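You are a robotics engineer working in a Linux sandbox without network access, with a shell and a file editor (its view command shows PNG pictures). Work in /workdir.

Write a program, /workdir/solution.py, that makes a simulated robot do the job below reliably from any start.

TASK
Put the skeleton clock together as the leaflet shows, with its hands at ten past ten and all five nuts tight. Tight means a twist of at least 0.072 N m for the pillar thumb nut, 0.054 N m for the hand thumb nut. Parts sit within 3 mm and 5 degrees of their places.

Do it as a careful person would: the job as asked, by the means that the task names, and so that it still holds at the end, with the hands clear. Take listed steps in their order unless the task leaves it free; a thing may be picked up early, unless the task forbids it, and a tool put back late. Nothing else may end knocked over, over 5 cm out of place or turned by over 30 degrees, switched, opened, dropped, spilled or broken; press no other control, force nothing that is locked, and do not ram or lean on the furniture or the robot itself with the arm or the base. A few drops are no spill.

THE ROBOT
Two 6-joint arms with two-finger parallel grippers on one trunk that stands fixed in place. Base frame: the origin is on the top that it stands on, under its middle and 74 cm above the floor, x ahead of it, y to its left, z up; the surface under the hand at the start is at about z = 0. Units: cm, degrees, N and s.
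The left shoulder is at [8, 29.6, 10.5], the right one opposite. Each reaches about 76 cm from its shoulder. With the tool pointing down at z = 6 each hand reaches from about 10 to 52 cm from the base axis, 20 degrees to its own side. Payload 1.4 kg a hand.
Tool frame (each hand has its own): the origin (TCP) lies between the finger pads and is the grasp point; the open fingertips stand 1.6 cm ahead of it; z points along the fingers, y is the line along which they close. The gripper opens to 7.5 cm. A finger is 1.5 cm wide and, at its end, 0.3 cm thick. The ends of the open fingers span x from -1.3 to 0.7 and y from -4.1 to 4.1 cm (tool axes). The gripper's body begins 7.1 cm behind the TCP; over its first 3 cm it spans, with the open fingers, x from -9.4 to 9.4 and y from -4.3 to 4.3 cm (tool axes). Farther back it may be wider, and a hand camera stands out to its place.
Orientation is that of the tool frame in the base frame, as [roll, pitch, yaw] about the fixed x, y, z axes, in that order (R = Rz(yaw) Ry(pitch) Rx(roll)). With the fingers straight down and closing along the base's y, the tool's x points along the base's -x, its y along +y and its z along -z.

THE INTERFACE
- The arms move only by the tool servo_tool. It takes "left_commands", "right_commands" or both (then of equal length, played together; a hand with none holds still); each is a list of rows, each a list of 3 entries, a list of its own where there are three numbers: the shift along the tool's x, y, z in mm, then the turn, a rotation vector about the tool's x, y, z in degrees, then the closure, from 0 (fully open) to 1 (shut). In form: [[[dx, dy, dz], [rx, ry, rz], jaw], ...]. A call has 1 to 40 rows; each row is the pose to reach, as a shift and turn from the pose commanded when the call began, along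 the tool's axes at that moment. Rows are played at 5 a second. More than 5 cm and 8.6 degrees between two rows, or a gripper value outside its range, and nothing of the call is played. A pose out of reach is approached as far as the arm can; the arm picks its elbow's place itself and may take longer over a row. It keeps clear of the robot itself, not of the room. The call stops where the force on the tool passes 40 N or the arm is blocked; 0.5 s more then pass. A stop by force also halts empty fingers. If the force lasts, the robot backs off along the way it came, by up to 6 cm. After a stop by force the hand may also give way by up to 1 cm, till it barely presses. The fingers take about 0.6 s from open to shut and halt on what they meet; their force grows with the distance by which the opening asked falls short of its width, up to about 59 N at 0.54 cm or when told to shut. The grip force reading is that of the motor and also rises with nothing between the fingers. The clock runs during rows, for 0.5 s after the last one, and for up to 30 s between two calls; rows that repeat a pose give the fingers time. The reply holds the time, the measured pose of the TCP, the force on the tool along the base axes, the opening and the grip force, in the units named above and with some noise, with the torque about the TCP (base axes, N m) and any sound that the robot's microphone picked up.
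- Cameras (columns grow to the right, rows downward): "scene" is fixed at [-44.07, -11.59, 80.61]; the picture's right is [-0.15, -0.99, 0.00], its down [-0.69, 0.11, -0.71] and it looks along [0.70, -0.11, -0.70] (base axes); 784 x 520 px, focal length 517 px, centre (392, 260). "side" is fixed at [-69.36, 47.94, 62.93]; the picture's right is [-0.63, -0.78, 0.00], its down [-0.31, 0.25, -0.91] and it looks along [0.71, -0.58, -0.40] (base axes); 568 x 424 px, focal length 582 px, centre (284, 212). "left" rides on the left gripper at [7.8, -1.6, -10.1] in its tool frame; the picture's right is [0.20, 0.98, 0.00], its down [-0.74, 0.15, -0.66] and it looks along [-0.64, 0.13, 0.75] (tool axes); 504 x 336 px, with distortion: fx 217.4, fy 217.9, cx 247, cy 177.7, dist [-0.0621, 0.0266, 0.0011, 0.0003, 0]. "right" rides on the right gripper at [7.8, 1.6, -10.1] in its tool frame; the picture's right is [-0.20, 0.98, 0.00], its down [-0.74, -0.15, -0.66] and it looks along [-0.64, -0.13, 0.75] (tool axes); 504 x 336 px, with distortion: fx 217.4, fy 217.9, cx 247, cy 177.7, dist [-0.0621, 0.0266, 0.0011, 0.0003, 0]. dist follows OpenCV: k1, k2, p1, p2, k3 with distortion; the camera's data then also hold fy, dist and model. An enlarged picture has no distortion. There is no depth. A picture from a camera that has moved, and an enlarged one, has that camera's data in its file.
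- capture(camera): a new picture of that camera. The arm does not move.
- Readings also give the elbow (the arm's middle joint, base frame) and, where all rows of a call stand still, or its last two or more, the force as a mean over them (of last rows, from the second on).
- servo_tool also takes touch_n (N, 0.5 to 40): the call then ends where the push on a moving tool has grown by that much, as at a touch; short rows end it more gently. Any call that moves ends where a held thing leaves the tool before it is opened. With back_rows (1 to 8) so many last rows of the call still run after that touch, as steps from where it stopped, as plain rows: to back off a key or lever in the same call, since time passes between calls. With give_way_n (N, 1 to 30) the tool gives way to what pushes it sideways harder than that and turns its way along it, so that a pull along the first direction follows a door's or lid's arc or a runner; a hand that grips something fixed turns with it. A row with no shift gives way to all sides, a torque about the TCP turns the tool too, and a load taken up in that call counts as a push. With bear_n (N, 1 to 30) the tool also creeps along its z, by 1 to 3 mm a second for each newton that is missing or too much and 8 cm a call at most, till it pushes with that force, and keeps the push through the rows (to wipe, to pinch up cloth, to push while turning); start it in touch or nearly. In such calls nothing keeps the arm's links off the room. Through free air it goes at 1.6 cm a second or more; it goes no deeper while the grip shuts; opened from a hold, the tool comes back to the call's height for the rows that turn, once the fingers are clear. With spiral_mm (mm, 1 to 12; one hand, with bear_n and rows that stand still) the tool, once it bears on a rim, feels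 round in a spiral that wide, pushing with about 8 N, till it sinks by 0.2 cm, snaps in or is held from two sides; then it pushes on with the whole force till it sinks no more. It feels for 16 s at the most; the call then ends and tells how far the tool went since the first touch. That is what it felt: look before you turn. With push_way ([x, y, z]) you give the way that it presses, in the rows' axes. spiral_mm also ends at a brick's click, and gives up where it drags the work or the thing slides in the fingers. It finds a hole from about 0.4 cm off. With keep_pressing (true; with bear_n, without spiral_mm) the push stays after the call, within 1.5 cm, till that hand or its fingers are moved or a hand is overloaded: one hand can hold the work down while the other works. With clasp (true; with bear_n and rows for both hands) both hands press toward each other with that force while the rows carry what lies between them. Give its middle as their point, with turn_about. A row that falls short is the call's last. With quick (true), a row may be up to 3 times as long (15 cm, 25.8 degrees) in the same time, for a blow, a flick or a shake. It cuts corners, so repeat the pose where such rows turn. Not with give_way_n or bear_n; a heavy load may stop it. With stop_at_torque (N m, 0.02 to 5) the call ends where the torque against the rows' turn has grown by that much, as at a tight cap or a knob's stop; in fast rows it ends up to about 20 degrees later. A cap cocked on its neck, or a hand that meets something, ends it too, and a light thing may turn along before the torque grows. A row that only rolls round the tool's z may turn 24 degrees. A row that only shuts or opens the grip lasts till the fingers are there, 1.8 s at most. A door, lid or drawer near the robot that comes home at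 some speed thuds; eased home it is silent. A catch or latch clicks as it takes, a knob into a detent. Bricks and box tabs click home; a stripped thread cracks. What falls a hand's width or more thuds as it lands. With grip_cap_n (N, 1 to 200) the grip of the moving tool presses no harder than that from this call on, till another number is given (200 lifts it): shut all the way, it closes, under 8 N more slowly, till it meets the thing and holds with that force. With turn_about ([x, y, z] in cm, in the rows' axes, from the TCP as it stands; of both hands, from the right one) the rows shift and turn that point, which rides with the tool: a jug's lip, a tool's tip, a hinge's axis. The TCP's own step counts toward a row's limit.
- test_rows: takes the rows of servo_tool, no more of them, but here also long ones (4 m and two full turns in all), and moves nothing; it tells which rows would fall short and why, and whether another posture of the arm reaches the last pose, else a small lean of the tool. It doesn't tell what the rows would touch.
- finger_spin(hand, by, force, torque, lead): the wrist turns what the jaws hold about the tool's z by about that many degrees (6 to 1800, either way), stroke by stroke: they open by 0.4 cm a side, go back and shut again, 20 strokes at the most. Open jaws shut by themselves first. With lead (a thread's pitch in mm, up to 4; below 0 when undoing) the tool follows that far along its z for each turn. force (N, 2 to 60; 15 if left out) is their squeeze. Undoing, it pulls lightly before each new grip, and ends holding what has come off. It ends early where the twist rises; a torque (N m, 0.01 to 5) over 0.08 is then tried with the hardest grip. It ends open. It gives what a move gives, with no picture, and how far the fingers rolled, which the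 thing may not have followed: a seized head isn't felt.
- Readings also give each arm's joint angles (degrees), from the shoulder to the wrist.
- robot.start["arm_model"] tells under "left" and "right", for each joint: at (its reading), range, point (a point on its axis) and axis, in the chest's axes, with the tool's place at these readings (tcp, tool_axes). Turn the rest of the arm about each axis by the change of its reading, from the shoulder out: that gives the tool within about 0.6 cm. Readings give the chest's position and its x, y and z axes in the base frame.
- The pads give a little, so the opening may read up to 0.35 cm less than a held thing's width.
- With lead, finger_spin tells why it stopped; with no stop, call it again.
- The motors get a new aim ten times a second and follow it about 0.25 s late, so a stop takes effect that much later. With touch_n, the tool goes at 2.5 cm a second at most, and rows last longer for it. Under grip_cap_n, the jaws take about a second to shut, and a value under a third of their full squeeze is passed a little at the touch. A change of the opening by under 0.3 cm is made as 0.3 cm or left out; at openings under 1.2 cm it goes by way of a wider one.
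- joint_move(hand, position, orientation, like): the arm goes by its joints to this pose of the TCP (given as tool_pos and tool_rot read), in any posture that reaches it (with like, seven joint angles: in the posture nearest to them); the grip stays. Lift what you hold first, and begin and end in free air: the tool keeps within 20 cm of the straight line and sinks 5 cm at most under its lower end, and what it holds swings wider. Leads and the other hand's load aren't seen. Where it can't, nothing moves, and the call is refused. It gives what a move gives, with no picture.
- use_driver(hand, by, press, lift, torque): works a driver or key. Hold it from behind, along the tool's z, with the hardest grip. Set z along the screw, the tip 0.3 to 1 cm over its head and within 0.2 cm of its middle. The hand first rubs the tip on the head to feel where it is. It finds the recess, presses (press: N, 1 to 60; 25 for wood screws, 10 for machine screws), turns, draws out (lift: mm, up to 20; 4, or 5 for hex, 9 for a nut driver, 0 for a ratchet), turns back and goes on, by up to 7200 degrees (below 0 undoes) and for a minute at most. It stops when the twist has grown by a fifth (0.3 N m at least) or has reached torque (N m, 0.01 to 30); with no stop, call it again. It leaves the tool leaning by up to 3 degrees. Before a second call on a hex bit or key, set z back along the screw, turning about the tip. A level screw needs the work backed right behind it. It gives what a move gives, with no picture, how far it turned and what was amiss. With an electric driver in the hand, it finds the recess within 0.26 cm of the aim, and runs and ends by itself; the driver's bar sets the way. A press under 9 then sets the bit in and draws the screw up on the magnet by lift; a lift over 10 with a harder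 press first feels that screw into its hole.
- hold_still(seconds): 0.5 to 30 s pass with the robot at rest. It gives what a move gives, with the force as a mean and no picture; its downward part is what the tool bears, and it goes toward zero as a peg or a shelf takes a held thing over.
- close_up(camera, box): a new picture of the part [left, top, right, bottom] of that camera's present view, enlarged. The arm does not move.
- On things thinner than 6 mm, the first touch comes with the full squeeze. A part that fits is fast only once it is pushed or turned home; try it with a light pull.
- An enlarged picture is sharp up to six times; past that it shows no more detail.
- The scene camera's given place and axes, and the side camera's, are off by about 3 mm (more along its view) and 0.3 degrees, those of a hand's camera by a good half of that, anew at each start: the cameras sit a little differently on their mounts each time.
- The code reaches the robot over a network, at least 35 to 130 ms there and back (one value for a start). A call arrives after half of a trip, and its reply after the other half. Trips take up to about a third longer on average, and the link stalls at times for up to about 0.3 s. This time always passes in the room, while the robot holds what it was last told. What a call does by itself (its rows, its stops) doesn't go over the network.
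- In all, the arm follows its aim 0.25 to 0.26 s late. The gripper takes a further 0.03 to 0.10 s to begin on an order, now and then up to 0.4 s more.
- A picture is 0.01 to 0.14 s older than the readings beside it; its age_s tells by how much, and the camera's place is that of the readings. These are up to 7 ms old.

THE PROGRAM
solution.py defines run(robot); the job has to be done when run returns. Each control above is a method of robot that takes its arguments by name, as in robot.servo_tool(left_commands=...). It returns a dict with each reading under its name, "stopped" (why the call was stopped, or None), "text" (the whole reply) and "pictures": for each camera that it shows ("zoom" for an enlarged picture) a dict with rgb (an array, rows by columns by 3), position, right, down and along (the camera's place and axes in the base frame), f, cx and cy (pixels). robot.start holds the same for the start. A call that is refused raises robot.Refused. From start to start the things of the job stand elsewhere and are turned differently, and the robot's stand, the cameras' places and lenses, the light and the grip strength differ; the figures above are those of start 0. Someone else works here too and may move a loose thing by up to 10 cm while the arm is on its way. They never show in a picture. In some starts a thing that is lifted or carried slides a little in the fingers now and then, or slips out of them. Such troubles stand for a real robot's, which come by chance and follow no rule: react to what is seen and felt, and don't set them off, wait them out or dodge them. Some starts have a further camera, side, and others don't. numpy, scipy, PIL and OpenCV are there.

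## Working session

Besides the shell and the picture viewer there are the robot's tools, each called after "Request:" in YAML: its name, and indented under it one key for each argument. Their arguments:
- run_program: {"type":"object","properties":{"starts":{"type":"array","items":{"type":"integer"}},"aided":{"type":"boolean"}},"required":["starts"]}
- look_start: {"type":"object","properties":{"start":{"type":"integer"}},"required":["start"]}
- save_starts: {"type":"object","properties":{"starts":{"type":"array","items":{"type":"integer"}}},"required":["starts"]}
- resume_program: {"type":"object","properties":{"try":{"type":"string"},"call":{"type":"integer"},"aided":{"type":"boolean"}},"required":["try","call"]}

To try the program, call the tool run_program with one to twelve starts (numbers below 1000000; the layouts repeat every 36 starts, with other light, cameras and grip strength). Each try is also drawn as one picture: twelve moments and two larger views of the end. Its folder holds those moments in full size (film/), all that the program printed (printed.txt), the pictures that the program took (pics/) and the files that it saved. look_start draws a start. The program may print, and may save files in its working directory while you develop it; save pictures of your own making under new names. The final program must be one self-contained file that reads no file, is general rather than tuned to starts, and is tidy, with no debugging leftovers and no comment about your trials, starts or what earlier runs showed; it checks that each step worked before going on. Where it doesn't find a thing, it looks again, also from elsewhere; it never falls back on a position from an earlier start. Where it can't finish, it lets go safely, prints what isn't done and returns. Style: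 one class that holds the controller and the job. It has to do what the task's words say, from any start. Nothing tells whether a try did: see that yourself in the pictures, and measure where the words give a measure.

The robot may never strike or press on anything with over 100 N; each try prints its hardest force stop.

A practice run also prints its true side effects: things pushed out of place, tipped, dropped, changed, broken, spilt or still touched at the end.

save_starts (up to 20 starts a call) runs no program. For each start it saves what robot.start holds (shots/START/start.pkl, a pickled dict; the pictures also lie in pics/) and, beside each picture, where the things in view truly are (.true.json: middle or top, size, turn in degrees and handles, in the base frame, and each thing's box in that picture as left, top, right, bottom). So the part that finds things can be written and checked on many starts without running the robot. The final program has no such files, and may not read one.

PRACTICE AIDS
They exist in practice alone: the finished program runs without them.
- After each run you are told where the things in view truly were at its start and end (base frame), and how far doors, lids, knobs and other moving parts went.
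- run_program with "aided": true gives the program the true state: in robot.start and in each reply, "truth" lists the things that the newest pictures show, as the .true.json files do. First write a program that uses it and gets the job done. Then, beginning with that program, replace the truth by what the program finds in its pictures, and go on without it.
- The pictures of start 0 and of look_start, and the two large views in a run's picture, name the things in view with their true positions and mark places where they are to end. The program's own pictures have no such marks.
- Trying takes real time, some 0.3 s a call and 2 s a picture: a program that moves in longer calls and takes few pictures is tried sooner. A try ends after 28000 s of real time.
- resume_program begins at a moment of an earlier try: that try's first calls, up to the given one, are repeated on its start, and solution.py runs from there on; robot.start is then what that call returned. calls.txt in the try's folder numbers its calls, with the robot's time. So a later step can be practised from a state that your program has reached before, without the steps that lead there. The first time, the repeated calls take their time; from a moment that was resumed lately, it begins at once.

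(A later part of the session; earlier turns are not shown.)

```bash
cd /workdir; cat src/50_control.py
```

```text
# ---------------------------------------------------------------- the controller and the job

PITCHES = np.radians([-58, -51, -44, -35, -25, -12, 0, 8, 16, 24, 32, 39, 44, 48, 51, 58, 65])
SWINGS = np.radians([0, -5, 5, -10, 10])
PLAY = np.radians(0.17)
FLOOR = 5.0
GLARE = 0.06  # bright edges make a held part look this much nearer than it is


class Trouble(Exception):
    """A step did not work out."""


class ClockMaker:
    def __init__(self, robot):
        self.robot, self.reply = robot, robot.start
        self.random = np.random.default_rng(0)
        self.arms = [Arm(name, robot.start) for name in ("left", "right")]
        self.lenses = {name: View(picture) for name, picture in robot.start["pictures"].items()}
        self.board = Thing("backboard", BOARD)
        self.leaflet = Thing("leaflet", LEAFLET)
        self.peg_board = Thing("peg board", PEG_BOARD)
        self.parts = kit()
        self.things = [self.board, self.leaflet, self.peg_board, *self.parts]
        self.walls, self.aimed, self.shunned, self.halt = np.zeros((0, 4)), [], [], ""
        own = block_diag(np.diag(np.radians([1.8, 1.5, 1.5, 3, 2.5, 3]) ** 2), loose(0.17, tilt=0.2), loose(0.3, tilt=0.25))
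        shared = block_diag(np.zeros((12, 12)), loose(1.1, 0.6, 1.0, 2.0))
        self.doubt = block_diag(np.block([[own + shared, shared], [shared, own + shared]]), loose(0.02, tilt=0.02))

    # ------------------------------------------------------------ joint control

    def call(self, control, **arguments):
        try:
            reply = getattr(self.robot, control)(**arguments)
        except self.robot.Refused as refusal:
            raise Trouble(f"a call was refused ({refusal})") from None
        self.reply = {**self.reply, **reply}
        for arm in self.arms:
            if arm.name + "_tool_pos" in reply:
                arm.read, arm.width = arm.solve(arm.stand @ told_pose(reply, arm.name)), reply[arm.name + "_width"]
            if arm.held:
                arm.held.at = arm.tool @ arm.grasp
        return reply

    def take_aim(self, arm):
        """Make the commanded pose a known one: the one the arm is in."""
        arm.aim = arm.mark = arm.read
        with suppress(Trouble):
            self.call("joint_move", hand=arm.name, position=list(self.reply[arm.name + "_tool_pos"]),
                      orientation=list(self.reply[arm.name + "_tool_rot"]))

    def commands(self, arm, rows, opening):
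        steps = inverse(arm.place(arm.aim)) @ arm.place(np.array(rows))
        return {arm.name + "_commands": [[(10 * step[:3, 3]).tolist(), np.degrees(turn_of(step)).tolist(), max(1 - opening / 7.5, 0.0)]
                                         for step in steps]}

    def play(self, arm, aims, **options):
        """Command these read joint angles one row after another; True unless the robot stopped."""
        rows = [arm.aim]
        for aim in aims:
            step = gap(arm.place(rows[-1]), arm.place(aim))
            count = int(max(np.linalg.norm(step[:3]) / 4.6, np.degrees(np.linalg.norm(step[3:])) / 8.0)) + 1
            rows += list(np.linspace(rows[-1], aim, count + 1)[1:])
        for first in range(1, len(rows), 40):
            reply = self.call("servo_tool", **self.commands(arm, rows[first:first + 40], arm.opening), **options)
            arm.aim = rows[first:first + 40][-1]
            halted = self.halt = reply["stopped"] or "short" * ("short" in reply["text"])
            if halted:
                self.take_aim(arm)
            if arm.held and arm.width < arm.held.width - 0.55:
                part, arm.held = arm.held, None
                self.lose(part, "slipped out of the fingers")
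            if halted:
                return False
        return True

    def follow(self, arm, path, **options):
        """Pass one set of joint angles a row, each joint's aim ahead of it by what its friction takes."""
        aims = []
        for read in np.array(path) - arm.offset:
            gain = (read - arm.mark) * arm.way
            turned = gain < -np.radians(0.08)
            arm.way, arm.mark = np.where(turned, -arm.way, arm.way), np.where(turned | (gain > 0), read, arm.mark)
            aims.append(read + np.where(arm.way > 0, arm.band[0], -arm.band[1]))
        arm.goal, arm.landing = arm.place(path[-1]), None
        return self.play(arm, np.clip(aims + aims[-1:], LOWEST - 0.025, HIGHEST + 0.025), **options)

    def paced(self, arm, route, pace):
        """Rows along the route of joint angles, about `pace` cm apart, easing in and out."""
        route = np.array(route)
        tools = arm.place(route)
        lengths = [max(np.linalg.norm(g[:3]), 28 * np.linalg.norm(g[3:]), 20 * np.abs(b - a).max(), 1e-6)
                   for g, a, b in zip(map(gap, tools, tools[1:]), route, route[1:])]
        marks = np.concatenate([[0], np.cumsum(lengths)])
        count = int(marks[-1] / pace) + 3
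        speeds = np.minimum(np.minimum(np.arange(1, count + 1) / 3, np.arange(count, 0, -1) / 3), 1)
        places = np.cumsum(speeds) / speeds.sum() * marks[-1]
        return list(np.stack([np.interp(places, marks, joint) for joint in route.T], 1))

    def line(self, arm, start, goal):
        """Joint angles along the straight way between two tool poses, as far as the arm reaches."""
        step = gap(start, goal)
        shares = np.linspace(0, 1, int(np.linalg.norm(step[:3]) / 0.5) + 2)
        route = arm.solve(np.array([nudged(start, share * step) for share in shares]))
        return route[:max(np.argmin([*(arm.slack(route) > -1.0), False]), 1)]

    def glide(self, arm, goal, pace=0.5, **options):
        """Go on in a straight line from the last goal."""
        return self.follow(arm, self.paced(arm, np.repeat(self.line(arm, arm.goal, goal), 2, 0), pace), **options)

    def stroke(self, arm, goal, rise=2.5):
        """Come down to the pose with every joint turning one way, so that friction holds each back repeatably."""
        if arm.landing is not None:
            short = np.clip((arm.landing - arm.read) * arm.way, -0.012, 0.012)
            arm.band = np.clip(arm.band + 0.8 * short * [arm.way > 0, arm.way < 0], -0.005, 0.04)
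        route = self.line(arm, goal, shifted(goal, UP * rise))[::-1]
        if len(route) < 3:
            return self.glide(arm, goal)
        way = np.where(route[-1] - route[-3] > -2e-4, 1, -1)
        extra = -way * np.maximum(np.radians([0.8, 1.1, 1.1, 1.4, 1.4, 1.4]) - way * (route[-1] - route[0]), 0)
        top = route[0] + extra
        rows = self.paced(arm, [arm.joints, top], 1.5) + [top]
        for left, aside in zip((0.97, 0.84, 0.68, 0.52, 0.36, 0.24, 0.12, 0), (0.9, 0.6, 0.3, 0.1, 0, 0, 0, 0)):
            rows.append([np.interp(1 - left, np.linspace(0, 1, len(route)), joint) for joint in route.T] + aside * extra)
        arm.mark = arm.read
        if not self.follow(arm, rows):
            raise Trouble("the arm was stopped on its way down")
        arm.landing = route[-1] - arm.offset

    def set_jaws(self, arm, opening, **options):
        """Open or shut the fingers, with the joints' aims in the middle of their friction so that none creeps."""
        arm.opening = min(opening, 7.5)
        self.play(arm, [arm.read + (arm.band[0] - arm.band[1]) / 2] * (2 if opening else 4), **options)

    def grip(self, arm, part, force):
        """Shut the fingers; True if they press on something as wide as the part."""
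        self.set_jaws(arm, 0.0, grip_cap_n=force)
        if self.reply[arm.name + "_finger_force"] < force / 2:
            self.set_jaws(arm, 0.0)
        self.say("width", arm.width, self.reply[arm.name + "_finger_force"])
        return -0.45 < arm.width - part.width < 0.3

    # ------------------------------------------------------------ keeping clear

    def bodies(self, skip=()):
        """Shape and pose of the known things and of the robot, but for those in `skip`."""
        found = [(thing.solid, thing.at) for thing in self.things if thing.at is not None and thing not in skip]
        found += [(REST_OF_BENCH, self.leaflet.at)] * (self.leaflet.at is not None)
        found += [(Balls(*arm.balls(arm.joints, arm.width)), np.eye(4)) for arm in self.arms if arm not in skip]
        return found + [(ARM_BASE, pose(arm.base * [1, 1, 0])) for arm in self.arms] + [(CAMERA_POST, np.eye(4))]

    def clearance(self, arm, joints, width, floor=0.0, skip=(), laden=False):
        """For each set of joint angles, the least gap between the arm and anything else, up to 4 cm."""
        centres, radii = arm.balls(joints, width)
        own = np.linalg.norm(centres[:, :5, None] - centres[:, None, -5:], axis=3) - radii[:5, None] - radii[-5:]
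        if laden and arm.held:
            load = carry(arm.place(joints) @ arm.grasp, arm.held.points)
            centres, radii = np.concatenate([load, centres], 1), np.concatenate([np.zeros(load.shape[1]), radii])
        radii = np.broadcast_to(radii, centres.shape[:2])
        room = np.minimum(centres[..., 2] - radii - floor, (centres @ self.walls[:, :3].T + self.walls[:, 3]).min(2, initial=99) - radii)
        low, high = centres.min((0, 1)) - 12, centres.max((0, 1)) + 12
        for body, at in self.bodies([arm, arm.held, *skip]):
            middle = carry(at, body.middle)
            if np.linalg.norm(np.clip(middle, low, high) - middle) < body.radius:
                near = ((centres - middle) ** 2).sum(2) < (radii + body.radius + 6.5) ** 2
                near[:, -10:] &= body is not ARM_BASE
                wary = 0.4 if body is CAMERA_POST or body is ARM_BASE else 2.5 * isinstance(body, Balls)
                if near.any():
                    room[near] = np.minimum(room[near], body.distance(carry(inverse(at), centres[near])) - radii[near] - wary)
        return np.min([room.min(1), own.min((1, 2)), np.minimum(self.keep_out(arm, joints, width) + 1.8, 4.0)], 0)

    def keep_out(self, arm, joints, width):
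        """How far the hand, placed as the arm's readings have it, stays out of the room that the robot keeps round its fixed parts."""
        centres, radii = arm.balls(joints - arm.offset, width)
        big = np.flatnonzero((radii[:-10] > 0.5) | (radii[:-10] < 0.16))
        points = carry(inverse(arm.stand), centres[:, big]).reshape(-1, 3)
        room = np.min([CAMERA_POST.distance(points) - 1.5, *(KEPT_CLEAR.distance(points - a.base * [1, 1, 0]) for a in self.arms)], 0)
        return (room.reshape(len(joints), -1) - radii[big]).min(1)

    def objection(self, arm, tool, opening):
        """A cost for what the robot, by its own test, has against going down to that tool pose and a little round it."""
        shifts = [(0, 0, 3), (0, 0, 1.5), (0, 0, 0), (0, 0, -0.6), *(rz(yaw) @ (0.7, 0, 0) for yaw in YAWS[::6])]
        near = np.array([arm.solve(shifted(tool, shift)) for shift in np.array(shifts)]) - arm.offset
        rows, short = [*np.linspace(arm.aim, near[0], 13)[1:-1], *near], [14]
        with suppress(Trouble):
            listed = re.search(r"short: row ([\d, ]*\d)", self.call("test_rows", **self.commands(arm, rows, opening))["text"])
            short = [int(row) for row in listed[1].split(",")] if listed else []
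        return np.inf if 14 in short else 4.0 * sum(row > 11 for row in short)

    def route(self, arm, goal, margin):
        """Joint angles that lead to the goal clear of everything (two trees grown toward each other)."""
        ends = np.array([arm.joints, goal])
        width = max(arm.width, arm.opening)
        spare = self.clearance(arm, ends, width, FLOOR, laden=True) - 0.25
        scale = np.array([40, 40, 35, 25, 20, 10.0])

        def free(a, b):
            way = np.linspace(a, b, int(np.linalg.norm((b - a) * scale) / 1.5) + 2)
            away = np.linalg.norm((way[:, None] - ends) * scale, axis=2)
            need = np.minimum((spare + 0.12 * away).min(1), margin)
            return all((self.clearance(arm, way[part], width, FLOOR, laden=True) > need[part]).all()
                       for part in (slice(2, None, 5), slice(None)) if len(way[part]))

        trees, path = [[(ends[0], None)], [(ends[1], None)]], list(ends) if free(*ends) else None
        for turn in range(1500):
            if path:
                break
            near = ends[0] + self.random.uniform() * (ends[1] - ends[0]) if turn % 3 else ends[turn % 2]
            sample = near + self.random.normal(size=6) * np.array([0.3, 0.3, 0.3, 0.35, 0.25, 0.3]) * self.random.uniform(0.2, 1 + turn / 150)
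            sample = np.clip(sample, LOWEST + arm.offset + 0.02, HIGHEST + arm.offset - 0.02)
            joined = []
            for tree in trees:
                node = min(tree, key=lambda n: np.linalg.norm((n[0] - sample) * scale))
                if free(node[0], sample):
                    tree.append((sample, node))
                    joined.append(tree[-1])
            if len(joined) == 2:
                halves = [[], []]
                for half, node in zip(halves, joined):
                    while node:
                        half.append(node[0])
                        node = node[1]
                path = halves[0][::-1] + halves[1][1:]
        if not path:
            raise Trouble("no free way for the arm")
        for _ in range(12 * (len(path) > 2)):
            i, j = sorted(self.random.choice(len(path) - 1, 2))
            a, b = (path[k] + self.random.uniform() * (path[k + 1] - path[k]) for k in (i, j))
            if i < j and free(a, b):
                path = path[:i + 1] + [a, b] + path[j + 1:]
        return path

    def travel(self, arm, goal, margin=2.0):
        """Go round everything to these joint angles; if stopped, back off and take a wider way."""
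        for wider in (0, 1.0, 1.8):
            rows = self.paced(arm, self.route(arm, goal, min(margin + wider, 3.9)), 2.2 if arm.held else 3.2)
            arm.mark = arm.read
            if self.follow(arm, rows):
                return
            passed = np.abs(np.array(rows) - arm.joints).max(1).argmin()
            arm.mark = arm.read
            self.follow(arm, self.paced(arm, [arm.joints, *rows[max(passed - 3, 0):passed + 1][::-1]], 2.0))
        raise Trouble("the arm was stopped on its way")

    def get_to(self, arm, goal, margin=2.0):
        """Clear the way and go to these joint angles; False if the arm doesn't get there."""
        try:
            self.make_way(arm, goal)
            self.travel(arm, goal, margin)
        except Trouble as trouble:
            self.say("TROUBLE on the way", trouble)
            return False
        return True

    def other(self, arm):
        return self.arms[1 - self.arms.index(arm)]

    def apart(self, arm, joints, other_joints):
        """For each set of joint angles, the least gap between the arm and the other one at those."""
        centres, radii = arm.balls(joints, arm.width)
        body = Balls(*self.other(arm).balls(other_joints, self.other(arm).width))
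        return (body.distance(centres.reshape(-1, 3)).reshape(centres.shape[:2]) - radii).min(1)

    def park(self, arm, goals=()):
        """Fold the arm up, turned outward as far as there is room, and clear of the other arm's next joint angles."""
        folds, yaws = [(-22, 5), (-35, 5), (20, -45), (-58, 25), (42, -62)], [60, 45, 80, 30, 100, 15, 0, -15, -40]
        poses = np.radians([[np.sign(arm.base[1]) * yaw, *fold, -15, 0, 0] for fold in folds for yaw in yaws])
        merit = self.clearance(arm, poses, arm.width, FLOOR)
        for goal in goals:
            merit = np.minimum(merit, self.apart(arm, poses, goal) / 2.5)
        merit -= np.add.outer([0, 0.02, 0.5, 0.5, 0.6], 0.04 * np.arange(len(yaws))).ravel()
        goal = poses[np.argmax(merit + 0.5 * (np.abs(poses - arm.joints).max(1) < 0.1))]
        if np.abs(goal - arm.joints).max() > 0.1:
            self.travel(arm, goal, 3.0)

    def park_both(self):
        for arm in self.arms:
            with suppress(Trouble):
                self.park(arm)

    def make_way(self, arm, *goals):
        """Park the other arm clear of these joint angles."""
        self.park(self.other(arm), goals)
        if goals and self.apart(arm, np.array(goals), self.other(arm).joints).min() < 1.3:
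            raise Trouble("the other arm is in the way")
```

```bash
cd /workdir; cat src/60_look.py; cat dev/lg.sh; cat dev/harness.py; cat dev/p6.py dev/mk.sh
```

```text
    # ------------------------------------------------------------ looking

    def lens(self, camera):
        """The whole field of a fixed camera (by name) or of an arm's."""
        if not isinstance(camera, Arm):
            return self.lenses[camera]
        self.lenses[camera.name].frame = camera.camera(camera.joints)
        return self.lenses[camera.name]

    def shoot(self, camera, box=(0, 0, 1, 1), skip=()):
        """A picture of that part of the camera's field, with what may hide things in it."""
        lens, arm = self.lens(camera), camera if isinstance(camera, Arm) else None
        reply = self.call("close_up", camera=arm.name if arm else camera, box=(box * np.tile(lens.size, 2)).tolist())
        view = View(reply["pictures"]["zoom"], lens.frame)
        if arm:
            arm.read = arm.solve(arm.stand @ view.told @ inverse(arm.mount))
            view.frame = arm.camera(arm.joints)
        view.hidden = self.bodies([arm, *skip]) + ([(fingers(arm.width), arm.tool)] if arm else [])
        return view

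    def snap(self, camera, points, skip=(), margin=0.5):
        """An enlarged picture of these points."""
        lens = self.lens(camera)
        places = np.clip(lens.project(points) / lens.size, 0, 1)
        low, high = places.min(0), places.max(0)
        half = np.clip(((high - low) / 2 + margin * lens.scale(np.mean(points, 0)) / lens.size).max(), 1 / 12, 0.5)
        middle = np.clip((low + high) / 2, half, 1 - half)
        return self.shoot(camera, np.clip([*(middle - half), *(middle + half)], 0, 1), skip)

    def slope_of(self, arm, at):
        """How a pose that the arm's camera tells depends on what is being learnt, and its covariance from the joints' play."""
        slope, first, sway = np.zeros((6, 42)), 18 * self.arms.index(arm), arm.sway(arm.joints, at)
        slope[:, first:first + 18] = sway
        return slope, PLAY ** 2 * sway[:, :6] @ sway[:, :6].T

    def doubt_of(self, arm, at):
        slope, play = self.slope_of(arm, at)
        return slope @ self.doubt @ slope.T + play

    def learn(self, miss, slope, noise):
        """A Kalman step for both arms' joint offsets, camera mounts and stands and for the backboard's pose."""
        gain = self.doubt @ slope.T @ np.linalg.inv(slope @ self.doubt @ slope.T + noise)
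        step = gain @ miss
        for arm, (offset, shift, stand) in zip(self.arms, step[:36].reshape(2, 3, 6)):
            arm.offset, arm.shift, arm.stand = arm.offset + offset, arm.shift + shift, nudged(np.eye(4), stand) @ arm.stand
        self.doubt = self.doubt - gain @ slope @ self.doubt
        self.place_board(nudged(self.board.at, step[36:]))

    def place_board(self, at):
        for part in self.parts:
            if part.seated:
                part.at = at @ inverse(self.board.at) @ part.at
        self.board.at = at

    def find(self, view, solid, at, spread, turns=(0.0,), pivot=None):
        """The best fit (pose, covariance, share of edges found) near a pose that is known as `spread` says.

        The search starts from these turns about the pivot's z axis, or else about the upright.
        """
        pivot = pose(carry(at, solid.middle)) if pivot is None else pivot
        reach = 3 * np.sqrt(np.linalg.eigvalsh(spread[:3, :3])[-1])
        guesses = [at]
        if reach > 0.45:
            grain = min(max(solid.radius / 25, 0.06), 0.25)
            turned = [pivot @ pose(axes=rz(turn)) @ inverse(pivot) @ at for turn in turns]
            guesses = [guess for _, guess in slide(view, solid, turned, reach, grain=grain)]
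            reach = 0.25 + 0.07 * solid.radius * (reach > 2)
        fits = [fit([view], solid, guess, spread, max(reach, 0.2), mean=at) for guess in guesses]
        best = max(fits, key=lambda f: f[2], default=(at, spread, 0.0))
        turn = self.read_dial(view, best[0]) if solid is DIAL else 0.0
        return fit([view], solid, best[0] @ pose(axes=rz(turn)), spread, 0.15) if abs(turn) > 0.04 else best

    def read_dial(self, view, at):
        """How much farther the dial is turned than this pose has it, by its numerals; 0 if they can't be read."""
        points = carry(at, DIAL_RING.reshape(-1, 3))
        pixels = view.project(points)
        seen = (view.inside(pixels) & unhidden(view.frame[:3, 3], points, view.hidden, -0.2)).reshape(DIAL_INK.shape)
        tones = np.tile(view.sample(pixels.reshape(*DIAL_INK.shape, 2))[..., 0], 3)
        ink = cv2.morphologyEx(tones, cv2.MORPH_BLACKHAT, np.ones((7, 7)))
        ink = (ink / (cv2.blur(cv2.dilate(ink.max(0)[None], np.ones((1, 31))), (15, 1)) + 0.1))[:, 360:720]
        ink = (ink - (ink * seen).sum() / (seen.sum() + 1)) * seen
        match = np.fft.irfft(np.fft.rfft(ink) * np.conj(np.fft.rfft(DIAL_INK))).sum(0)
        return wrap(np.radians(match.argmax())) * (match.max() > 0.35 * np.linalg.norm(ink) * np.linalg.norm(DIAL_INK))

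    def see_fingers(self, arm):
        """Learn how the camera sits from where it sees the fingertips."""
        solid = fingers(arm.width)
        view = self.snap(arm, carry(arm.tool, [(x, y, z) for x, z in ((0, 1.5), (-2, -2)) for y in (-2.5, 2.5)]))
        view.hidden = []
        seen, spread, found = self.find(view, solid, arm.tool, loose(0.2, tilt=0.4))
        if found > 0.4:
            slope = self.slope_of(arm, seen)[0] * (np.arange(42) % 18 // 6 == 1)
            self.learn(gap(seen, arm.tool), slope, 2 * spread + loose(0.02, tilt=1.0))
        return found

    def see_board(self, arm):
        """The backboard's pose as the arm's camera sees it from here, or None; the calibration learns from it."""
        slope, play = self.slope_of(arm, self.board.at)
        slope[:, 36:] = -np.eye(6)
        spread = slope @ self.doubt @ slope.T + play + loose(0.06, tilt=0.1, turn=0.4)
        dial = [part for part in self.parts if part.solid is DIAL and part.seated]
        solid, turns = BOARD_WITH_DIAL if dial else BOARD, int(33 * np.sqrt(spread[5, 5]))
        view = self.snap(arm, carry(self.board.at, BOARD.corners), [self.board, *dial], 3 * np.sqrt(spread.diagonal()[:3].max()))
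        seen, spread, found = self.find(view, solid, self.board.at, spread, 0.07 * np.arange(-turns, turns + 1))
        self.note("board", view, solid, seen, found, gap(self.board.at, seen))
        if found < 0.45:
            return None
        first = 18 * self.arms.index(arm)
        self.doubt[36:, 36:] += loose(0.015, 0, 0, 0.07)
        self.doubt[first:first + 6, first:first + 6] += np.eye(6) * np.radians(0.02) ** 2
        self.learn(gap(seen, self.board.at), slope, 4 * spread + loose(0.02, tilt=0.08) + play)
        return arm.camera(arm.joints) @ inverse(view.frame) @ seen

    def outlooks(self, arm, target, distance, count, margin=3.0, floor=FLOOR):
        """Joint angles, well apart, from which the arm's camera sees the target from about that far."""
        n = 3000
        joints = self.random.uniform(LOWEST + 0.08, HIGHEST - 0.08, (n, 6))
        toward = np.arctan2(*(target - arm.base)[1::-1])
        joints[:, 0], joints[:, 1], joints[:, 4:] = toward + joints[:, 0] / 4, self.random.uniform(-0.6, 1.0, n), joints[:, 4:] * [0.35, 0.45]
        joints[:, 2:4] = self.random.uniform([-1.0, -1.2], [0.8, -0.12], (n, 2))
        cameras = arm.camera(joints)
        local = np.einsum("nji,nj->ni", cameras[:, :3, :3], target - cameras[:, :3, 3])
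        away = np.linalg.norm(local, axis=1)
        steep = (cameras[:, 2, 3] - target[2]) / away
        cost = 3 * np.abs(np.log(away / distance)) + 4 * np.maximum(0.7 - steep, 0) + 0.3 * np.abs(joints - arm.joints).max(1)
        good = (np.abs(local[:, 0]) < 0.55 * local[:, 2]) & (np.abs(local[:, 1] + 0.3 * local[:, 2]) < 0.17 * local[:, 2]) & (arm.slack(joints) > 3)
        good &= arm.place(joints)[:, 2, 3] > floor + margin + TIP
        order = np.flatnonzero(good)[np.argsort(cost[good])][:80]
        if len(order):
            order = order[self.clearance(arm, joints[order], arm.width, FLOOR, laden=True) > margin]
        chosen = []
        for _ in range(min(count, len(order))):
            apart = np.min([np.linalg.norm(joints[order] - other, axis=1) for other in chosen] or [0 * order], 0)
            chosen.append(joints[order[np.argmax(1.5 * apart - cost[order])]])
        return chosen

    def visits(self, target, distance, floor=FLOOR):
        """Take the arms, the nearer one first, to places from which they see the target; yields the arm at each."""
        for arm in sorted(self.arms, key=lambda arm: np.linalg.norm(arm.base - target)):
            self.make_way(arm)
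            for joints in self.outlooks(arm, target, distance, 2, floor=floor):
                if self.get_to(arm, joints):
                    yield arm

    def calibrate(self, arm):
        """Learn the arm's errors and its camera's place from views of the backboard."""
        self.set_jaws(arm, 3.0)
        views = [joints for away in (27, 40) for joints in self.outlooks(arm, self.board.at[:3, 3] + 3 * UP, away, 4, margin=3.9)]
        for i, joints in enumerate(views):
            if self.get_to(arm, joints, 3.5 if i == 0 else 2.5):
                if i < 2:
                    self.see_fingers(arm)
                self.see_board(arm)

    def watch_board(self, arm):
        """As see_board, but looking ever wider if the backboard has been moved."""
        for slack in (0, 0.7, 4.0):
            self.doubt[36:, 36:] += loose(slack, 0, 0, 6 * slack)
            seen = self.see_board(arm)
            if seen is not None:
                return seen
        self.board.sure = False
        raise Trouble("the backboard is not where it was")

    def see_part(self, arm, part, afresh=False):
        """Look at a loose part where it is believed to be; `afresh` also asks whether it leans or lies."""
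        solid, spread = part.solid, part.spread + self.doubt_of(arm, part.at)
        view = self.snap(arm, carry(part.at, solid.corners), [part], 0.3 + 3 * np.sqrt(spread.diagonal()[:3].max()))
        seen, known, found = self.find(view, solid, part.at, spread, SWINGS if spread[5, 5] > 0.08 ** 2 else (0,))
        score = support(view, solid, seen)
        if afresh and score < 0.5:
            for other, _, at, _ in self.recognise(view, view.project(carry(part.at, part.points)), [solid], False):
                if other > max(score, 0.3):
                    score, seen, known = other, at, solid.leeway(at, 0.3, 0.3) / 4
        self.note(part.name, view, solid, seen, (found, score), gap(part.at, seen))
        if score < 0.22 + 0.1 * afresh and found < 0.5:
            self.lose(part, "is not where it was")
        part.at, part.spread = solid.squared(seen), known + loose(0.03, tilt=0.2)

    def see_held(self, arm, slack=0.1):
        """Look how the held part sits in the fingers, more widely if it seems to have slid; False if it isn't seen."""
        part, pads, fits = arm.held, arm.tool @ pose((0, 0, 1)), []
        view = self.snap(arm, carry(part.at, part.solid.corners), [part], 0.8)
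        for slid, tipped, turns in ((slack, 0.3 * slack, 0), (0.3, 0.12, 0), (0.4, 0.3, 4)):
            spread = passed_on(np.diag([slid, 0.03, slid, 0.012, tipped, 0.2 * slid * part.keyed + 1e-3]) ** 2, pads, part.at)
            seen, _, found = self.find(view, part.solid, part.at, spread, 0.13 * np.arange(-turns, turns + 1), pads @ pose(axes=rx(np.pi / 2)))
            fits.append((found - 0.04 * len(fits), seen))
            if max(f[0] for f in fits) > part.likeness - 0.06 * len(fits):
                break
        found, seen = max(fits, key=lambda f: f[0])
        self.note("held", view, part.solid, seen, (found, len(fits)), gap(part.at, seen))
        if found > 0.3:
            part.at, part.likeness, arm.grasp = seen, found, inverse(arm.tool) @ seen
        return found > 0.3

    def see_seated(self, arm, part, board, height=0.0):
        """How far the part on its pin is from its seat, in the board's axes."""
        seat = board @ part.seat
        view = self.snap(arm, carry(seat, part.solid.corners), [part], 0.8)
        spread = loose(0.03, 0.16, 3.0 if part.solid is MINUTE_HAND else 0.5, 6 * part.keyed)
        seen, _, found = self.find(view, part.solid, shifted(seat, UP * height), spread, SWINGS if part.keyed else (0,))
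        self.note("seated", view, part.solid, seen, (found, support(view, part.solid, seen)), gap(seat, seen))
        return gap(part.seat, inverse(board) @ seen) if found > 0.36 else None

    def lose(self, part, why):
        """Forget where the part is, but for the place round which to search."""
        part.near, part.at, part.seated = part.at[:3, 3] * [1, 1, 0], None, False
        raise Trouble(f"the {part.name} {why}")

    def note(self, *_):
        pass
#!/bin/bash
# lg.sh RUN START FROM TO [pattern]
awk -v a=$3 -v b=$4 '{ if (match($0,/^\[[0-9]+/)) n=substr($0,2,RLENGTH-1)+0; if (n>=a && n<=b) print }' /workdir/runs/$1_start$2/log.txt | grep -v "see board\|blob\|closing" | grep "${5:-.}" | sed 's/ c[0-9]*\]/]/; s/  */ /g' | cut -c1-${W:-125}

import pickle, os, time, traceback
np.set_printoptions(precision=2, suppress=True, linewidth=200)
NAMES = {'barrel':'mainspring barrel','large wheel':'large clock wheel','copper wheel':'copper clock wheel','anchor':'clock anchor','escape wheel':'escape wheel','front plate':'clock front plate','minute wheel':'minute wheel','cannon pinion':'cannon pinion','hour wheel':'hour wheel','dial':'clock dial','hour hand':'hour hand','minute hand':'minute hand','hand nut':'hand thumb nut'}
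LOG = open('log.txt', 'w') if os.path.basename(os.getcwd()) != 'workdir' else None
def guard(f):
    def run(robot):
        try: f(robot); print('done')
        except Exception as e:
            traceback.print_exc(file=LOG); LOG.flush(); print('FAILED', repr(e), [l.name + ':' + str(l.lineno) for l in traceback.extract_tb(e.__traceback__)[-3:]])
    return run
class Dev(ClockMaker):
    calls = 0; shots = 0; limit = 3000
    def call(self, control, **a):
        self.calls += 1
        if self.reply['time'] > self.limit or os.path.exists('/workdir/STOP'): raise TimeoutError
        r = super().call(control, **a)
        if control == 'close_up': self.shots += 1
        elif r['stopped'] or 'short' in r['text'] or control not in ('servo_tool', 'joint_move') or 'sound' in r['text'] or 'click' in r['text']: print('   !!', self.calls, control, r['stopped'], '|', ' '.join(l for l in r['text'].split('\n') if not l.startswith(('left_', 'right_', 'chest')))[:600], file=LOG)
        return r
    def say(self, *a):
        if len(a) > 1 and isinstance(a[1], (ValueError, IndexError)): traceback.print_exc(file=LOG); print('NUMERIC', a[1])
        print(f"[{self.calls} t{self.reply['time']:.0f} c{time.process_time():.0f}]", *[round(float(x), 2) if isinstance(x, (float, np.floating)) else x for x in a], flush=True, file=LOG)
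    def note(self, name, view, solid, at, found, step):
        self.say('  see', name, np.array(found, float), step * [1, 1, 1, 57, 57, 57])
        k = 1.5; im = cv2.resize(view.rgb, None, fx=k, fy=k, interpolation=cv2.INTER_CUBIC)
        for (u, v) in (visible_edges(view, solid, at)[1] + .5) * k - .5: cv2.circle(im, (int(u * 16), int(v * 16)), 12, (255, 0, 255), -1, cv2.LINE_AA, 4)
        os.makedirs('o', exist_ok=True); cv2.imwrite(f'o/{self.calls:04d}.jpg', im[:, :, ::-1])
        pickle.dump(dict(name=name, shot=self.shots, frame=view.frame, told=view.told, at=at, found=found, joints=[a.joints for a in self.arms], reads=[a.read for a in self.arms], widths=[a.width for a in self.arms], truth=self.reply.get('truth'), f=view.f, centre=view.centre, png=cv2.imencode('.png', view.rgb)[1]), open(f'o/{self.calls:04d}.pkl', 'wb'))
    def blob(self, view, points):
        self.say('  blob', points.mean(0)[:2], len(points))
        os.makedirs('b', exist_ok=True)
        pickle.dump(dict(name=None, points=points, frame=view.frame, at=None, found=0, f=view.f, centre=view.centre, peg=self.peg_board.at, hidden=[((b.centres, b.radii) if isinstance(b, Balls) else [b.tubes, b.blocks], at) for b, at in view.hidden], png=cv2.imencode('.png', view.rgb)[1]), open(f'b/{self.calls:04d}.pkl', 'wb'))
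    def quad(self, view, arm):
        os.makedirs('q', exist_ok=True)
        pickle.dump(dict(frame=view.frame, f=view.f, centre=view.centre, arm=arm.name, reads=[a.read for a in self.arms], widths=[a.width for a in self.arms], ats=[t.at for t in self.things], png=cv2.imencode('.png', view.rgb)[1]), open(f'q/{self.calls:04d}.pkl', 'wb'))
    def keep(self):
        d = {k: v for k, v in self.__dict__.items() if not callable(v) and k not in ('robot', 'reply', 'lenses', 'arms', 'things', 'parts', 'board', 'leaflet', 'peg_board', 'aimed', 'shunned')}
        d['T'] = [{k: v for k, v in t.__dict__.items() if k in ('at', 'spread', 'seated', 'tight', 'near', 'sure')} for t in self.things]
        d['A'] = [{**a.__dict__, 'held': a.held and self.things.index(a.held)} for a in self.arms]
        d['start'] = self.start
        pickle.dump(d, open(f'state_{self.calls}.pkl', 'wb')); self.say('KEEP', self.calls)
    @classmethod
    def resume(cls, robot, f):
        d = pickle.load(open(f, 'rb')); fake = type('R', (), dict(start=d['start']))
        c = cls(fake); c.robot, c.reply = robot, robot.start
        for t, s in zip(c.things, d.pop('T')): t.__dict__.update(s)
        for a, s in zip(c.arms, d.pop('A')): a.__dict__.update(s); a.held = a.held and c.things[a.held]
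        c.__dict__.update(d); return c
    def __init__(self, robot):
        super().__init__(robot); self.start = robot.start
    def cheat(self):
        th = list(self.start['truth']); allth = pickle.load(open('/workdir/tmp/allth.pkl', 'rb'))
        s = min(allth, key=lambda k: sum(np.linalg.norm(np.subtract(t['centre'], [u['centre'] for u in allth[k] if u['name'] == t['name']] or [[99] * 3]), axis=1).min() for t in th))
        th = list(allth[s]); self.leaflet.at = pickle.load(open('/workdir/tmp/leaf.pkl', 'rb'))[s]
        if LOG:
            for u in (60, 230, 400):
                for v in (110, 270):
                    for t in self.call('close_up', camera='scene', box=[u, v, u + 260, v + 172]).get('truth', []):
                        if 'nut' in t['name'] and not any(o['name'] == t['name'] and o['centre'] == t['centre'] for o in th): th.append(t)
        def tp(t, mid=(0, 0)):
            R = rz(np.radians(t['yaw'])); return pose(np.array([*t['centre'][:2], t['foot_top_z'][0]]) - R @ [*mid, 0], R)
        self.board.at = tp([t for t in th if t['name'] == 'clock backboard'][0])
        for p in self.parts:
            m = [t for t in th if t['name'] == NAMES.get(p.name, 'pillar thumb nut')]
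            if m:
                th.remove(m[0]); p.at = tp(m[0], {'anchor': (.55, 0), 'hour hand': (0, 1.45), 'minute hand': (0, 2.35)}.get(p.name, (0, 0))); p.spread = loose(.3, .1, .5, 3 * p.keyed)
        L = self.leaflet.at; self.walls = np.array([[*-L[:3, 1], L[:3, 1] @ L[:3, 3] + 11]])
        self.say('layout', s, 'missing', [p.name for p in self.parts if p.at is None])
class Full(Dev):
    limit=3800
    def fit_part(self,p):
        if p is self.parts[0]:
            self.keep()
            for q in self.parts: self.say(q.name,None if q.at is None else (carry(q.at,q.solid.middle),round(lean(q.at)),round(np.degrees(heading(q.at)))))
            print('missing',[q.name for q in self.parts if q.at is None])
        super().fit_part(p); self.keep()
    def advance(self,p):
        if p.at is not None and lean(p.at)>6: self.keep(); self.say('TIPPED',p.name,p.at[:3,3],lean(p.at))
        super().advance(p)
@guard
def run(robot):
    Full(robot).work()
#!/bin/bash
cd /workdir; cat src/*.py dev/harness.py "$@" > solution.py; python3 -m py_compile solution.py
```

```bash
cd /workdir; cat tmp/s1.py; ls runs | tail -14; grep -n "span\|stroke\|TROUBLE" runs/042_start52/log.txt | cut -c1-230 | head -120
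```

```text
import re,glob
for f in sorted(glob.glob('runs/042_*/log.txt')):
    L=[l for l in open(f) if re.search(r'\] (stroke|span)',l)]
    out=[]
    for l in L:
        if 'span' in l: out.append('\n   '+l.split('span')[1].strip().replace(' ','')+' '); continue
        t=l.split('stroke')[1].split(); m=re.findall(r'\[([^\]]*)\]',l)[1].split(',')
        if float(t[0])<.09 or int(t[1]): out.append(f"|h{t[0]} {'S' if t[2]=='True' else 'f'}{t[1]} {float(t[4]):.0f}° l{t[5]} m{m[2].strip()}")
    print(f.split('/')[1],''.join(out))
041_start8
041_start9
042_start36
042_start37
042_start46
042_start49
042_start52
042_start60
042_start64
042_start65
042_start66
042_start67
042_start68
042_start70
151:[179 t250 c57] TROUBLE the barrel slipped out of the fingers
647:[700 t820 c100] TROUBLE the pillar nut 1 does not go onto its pin
677:[739 t881 c105] span left [  0. 525. 290.]
682:[748 t906 c105] stroke 0.45 0 False 0.0 234.78 0.94 [-0.04, -0.02, 0.01] [1.0, -0.6, -0.1] 1.44 [-0.05 -0.09 -0.19]
686:[756 t929 c106] stroke 0.4 0 False -0.14 234.36 1.45 [-0.13, 0.01, 0.06] [1.0, -1.7, 1.5] 1.47 [ 0.01 -0.07 -0.43]
690:[763 t950 c106] stroke 0.35 0 False -0.14 234.62 1.01 [0.04, 0.07, 0.01] [0.9, -1.7, 0.8] 1.5 [ 0.07 -0.11 -0.32]
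694:[770 t971 c107] stroke 0.3 0 False -0.14 234.78 0.8 [0.03, 0.06, 0.07] [0.7, -0.6, 1.0] 1.4 [ 0.12 -0.11 -0.31]
698:[777 t992 c107] stroke 0.22 0 False -0.14 234.6 1.03 [-0.12, -0.05, 0.0] [0.2, 0.4, 1.0] 1.4 [ 0.14 -0.1  -0.25]
702:[784 t1015 c107] stroke 0.18 0 False -0.14 234.65 0.93 [-0.05, 0.07, 0.03] [1.1, -2.3, 0.6] 1.4 [ 0.16 -0.11 -0.25]
706:[791 t1036 c108] stroke 0.12 0 False -0.14 234.51 1.12 [-0.02, 0.09, 0.07] [2.1, -1.7, 0.2] 1.4 [ 0.14 -0.08 -0.26]
710:[799 t1062 c108] stroke 0.11 0 False -0.28 234.28 1.05 [-0.08, -0.05, 0.02] [1.8, -0.1, -0.4] 1.4 [ 0.29 -0.11 -0.2 ]
714:[806 t1085 c108] stroke 0.01 0 False -0.28 234.48 1.08 [-0.03, -0.06, 0.02] [0.7, -1.1, 1.4] 1.4 [ 0.23 -0.06 -0.37]
719:[813 t1105 c109] stroke 0.0 1 False -0.28 131.16 0.1 [-0.02, 0.05, -0.03] [0.0, -0.8, 0.3] 1.4 [ 0.1   0.03 -0.3 ]
724:[820 t1114 c109] stroke -0.03 2 True -0.28 1.44 0.07 [0.0, 0.07, 0.02] [0.4, 0.1, 0.0] 1.4 [-0.04  0.13 -0.16]
755:[855 t1160 c113] span right [  0. 250.  15.]
760:[865 t1186 c113] stroke 0.5 0 False 0.16 234.27 0.96 [-0.04, -0.07, 0.04] [1.5, 0.1, 1.8] 1.4 [-0.46 -0.09 -0.04]
764:[872 t1208 c114] stroke 0.42 0 False 0.16 234.5 0.56 [-0.05, 0.02, 0.06] [3.5, 1.2, 0.7] 1.4 [-0.33 -0.07  0.05]
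768:[879 t1231 c114] stroke 0.37 0 False 0.16 234.25 0.82 [-0.05, -0.12, 0.01] [1.5, 0.7, 0.8] 1.4 [-0.34 -0.11 -0.02]
772:[886 t1255 c114] stroke 0.31 0 False 0.16 234.33 0.69 [-0.09, 0.03, 0.08] [1.9, 0.7, 1.8] 1.4 [-0.26 -0.12 -0.09]
776:[893 t1277 c115] stroke 0.25 0 False 0.16 234.54 0.46 [-0.05, 0.03, 0.03] [2.5, 0.0, 0.2] 1.4 [-0.31 -0.11  0.  ]
780:[900 t1300 c115] stroke 0.2 0 False 0.16 234.08 1.02 [-0.09, 0.05, 0.04] [1.8, 0.9, 1.6] 1.4 [-0.32 -0.15 -0.  ]
784:[908 t1325 c115] stroke 0.15 0 False -0.06 234.45 0.53 [-0.03, 0.09, 0.04] [2.1, 1.9, 1.6] 1.4 [-0.23 -0.12 -0.08]
788:[915 t1350 c116] stroke 0.14 0 False -0.06 234.12 0.93 [-0.03, 0.02, 0.04] [2.6, 0.3, 1.1] 1.4 [-0.26 -0.09 -0.04]
792:[922 t1374 c116] stroke 0.07 0 False -0.06 234.1 0.87 [-0.1, -0.01, 0.03] [1.6, 1.7, 1.5] 1.4 [-0.17 -0.09 -0.11]
797:[929 t1394 c116] stroke 0.05 1 False -0.06 158.54 0.22 [-0.1, -0.05, 0.05] [0.4, 0.1, 0.0] 1.4 [-0.2  -0.02 -0.07]
801:[935 t1410 c117] stroke -0.01 1 True -0.06 38.6 1.91 [0.08, -0.12, 0.22] [-2.0, -4.8, 0.0] 1.4 [ 0.32  0.09 -0.12]
805:[942 t1428 c117] stroke 0.01 0 False -0.06 232.49 2.61 [-0.07, -0.13, 0.28] [0.9, 1.5, 0.4] 1.44 [-0.07 -0.02 -0.2 ]
810:[950 t1441 c117] stroke -0.04 1 False -0.24 3.09 0.14 [-0.02, -0.08, 0.02] [-0.7, -0.1, 0.4] 1.4 [ 0.32  0.13 -0.26]
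815:[957 t1447 c118] stroke -0.02 2 True -0.24 2.73 0.02 [0.03, 0.04, -0.02] [0.0, 0.5, -0.4] 1.4 [ 0.26  0.11 -0.14]
846:[991 t1492 c121] span right [ 12. 575. 395.]
851:[1000 t1516 c121] stroke 0.39 0 False -0.28 179.38 0.84 [-0.09, 0.04, 0.04] [-2.5, -1.9, 1.0] 1.4 [-0.44  0.06 -0.14]
855:[1006 t1532 c122] stroke 0.34 0 False -0.28 179.13 1.23 [-0.1, 0.06, 0.03] [-3.4, -3.0, -0.7] 1.4 [-0.65  0.1  -0.42]
859:[1013 t1551 c122] stroke 0.32 0 False -0.44 179.42 1.02 [-0.18, 0.14, 0.02] [-0.2, -0.7, -0.3] 1.4 [-0.69  0.57 -0.44]
862:[1017 t1558 c122] TROUBLE the pillar nut 3 did not stay on its stud
867:[1025 t1569 c123] span right [ 12. 200.  45.]
872:[1036 t1586 c123] stroke 0.29 0 False -0.48 -0.92 -0.23 [-0.03, -0.01, 0.03] [-1.2, -0.5, -1.7] 0.0 [-1.45 -0.77 -0.28]
873:[1037 t1587 c123] TROUBLE the pillar nut 3 does not get tight
874:[1041 t1592 c123] span right [ 12. 195.  45.]
879:[1051 t1610 c124] stroke 0.33 0 False 0.16 -1.18 -0.27 [-0.01, 0.0, 0.0] [0.9, 0.7, 0.0] 0.0 [-1.37 -2.46 -0.49]
880:[1052 t1611 c124] TROUBLE the pillar nut 3 does not get tight
881:[1056 t1616 c124] span right [ 12. 195.  45.]
886:[1066 t1634 c125] stroke 0.21 0 False -0.7 -1.97 -0.17 [0.01, 0.02, 0.01] [-0.6, -0.5, -0.2] 0.0 [-1.58 -1.89 -1.25]
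887:[1067 t1635 c125] TROUBLE the pillar nut 3 does not get tight
888:[1071 t1640 c125] span right [ 12. 190.  50.]
893:[1082 t1659 c125] stroke 0.29 0 False -0.7 -0.97 -0.27 [-0.02, 0.04, -0.01] [2.1, 1.2, 2.5] 0.0 [-0.9  -2.11 -2.67]
894:[1083 t1660 c125] TROUBLE the pillar nut 3 does not get tight
895:[1087 t1665 c125] span right [ 12. 185.  50.]
901:[1100 t1686 c126] stroke 0.28 1 False -0.45 4.61 0.23 [-0.04, 0.04, 0.14] [2.2, 1.2, 0.7] 1.36 [-1.01 -0.2   0.33]
905:[1108 t1699 c126] stroke 0.26 1 True -0.5 38.75 1.11 [0.05, -0.03, 0.09] [0.0, -0.1, 0.1] 1.4 [-0.89 -0.4  -0.37]
909:[1114 t1709 c126] stroke 0.36 0 False -0.5 134.62 0.86 [-0.07, 0.0, 0.04] [-0.5, -1.4, 1.2] 1.4 [-0.94  0.42 -0.49]
913:[1119 t1717 c127] stroke 0.35 0 False -0.5 0.48 -0.25 [0.06, -0.05, -0.04] [-3.0, -1.9, -1.6] 0.0 [-1.84 -1.6  -1.01]
914:[1120 t1718 c127] TROUBLE the pillar nut 3 does not get tight
915:[1124 t1724 c127] span right [ 20. 195.  40.]
919:[1129 t1732 c128] TROUBLE no room to turn the pillar nut 3
920:[1133 t1737 c128] span right [ 20. 185.  40.]
925:[1144 t1754 c128] stroke 0.24 0 False -0.49 -1.39 -0.27 [0.02, -0.01, 0.01] [-2.0, -1.2, -0.8] 0.0 [-1.79 -1.9  -0.48]
926:[1145 t1755 c128] TROUBLE the pillar nut 3 does not get tight
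```

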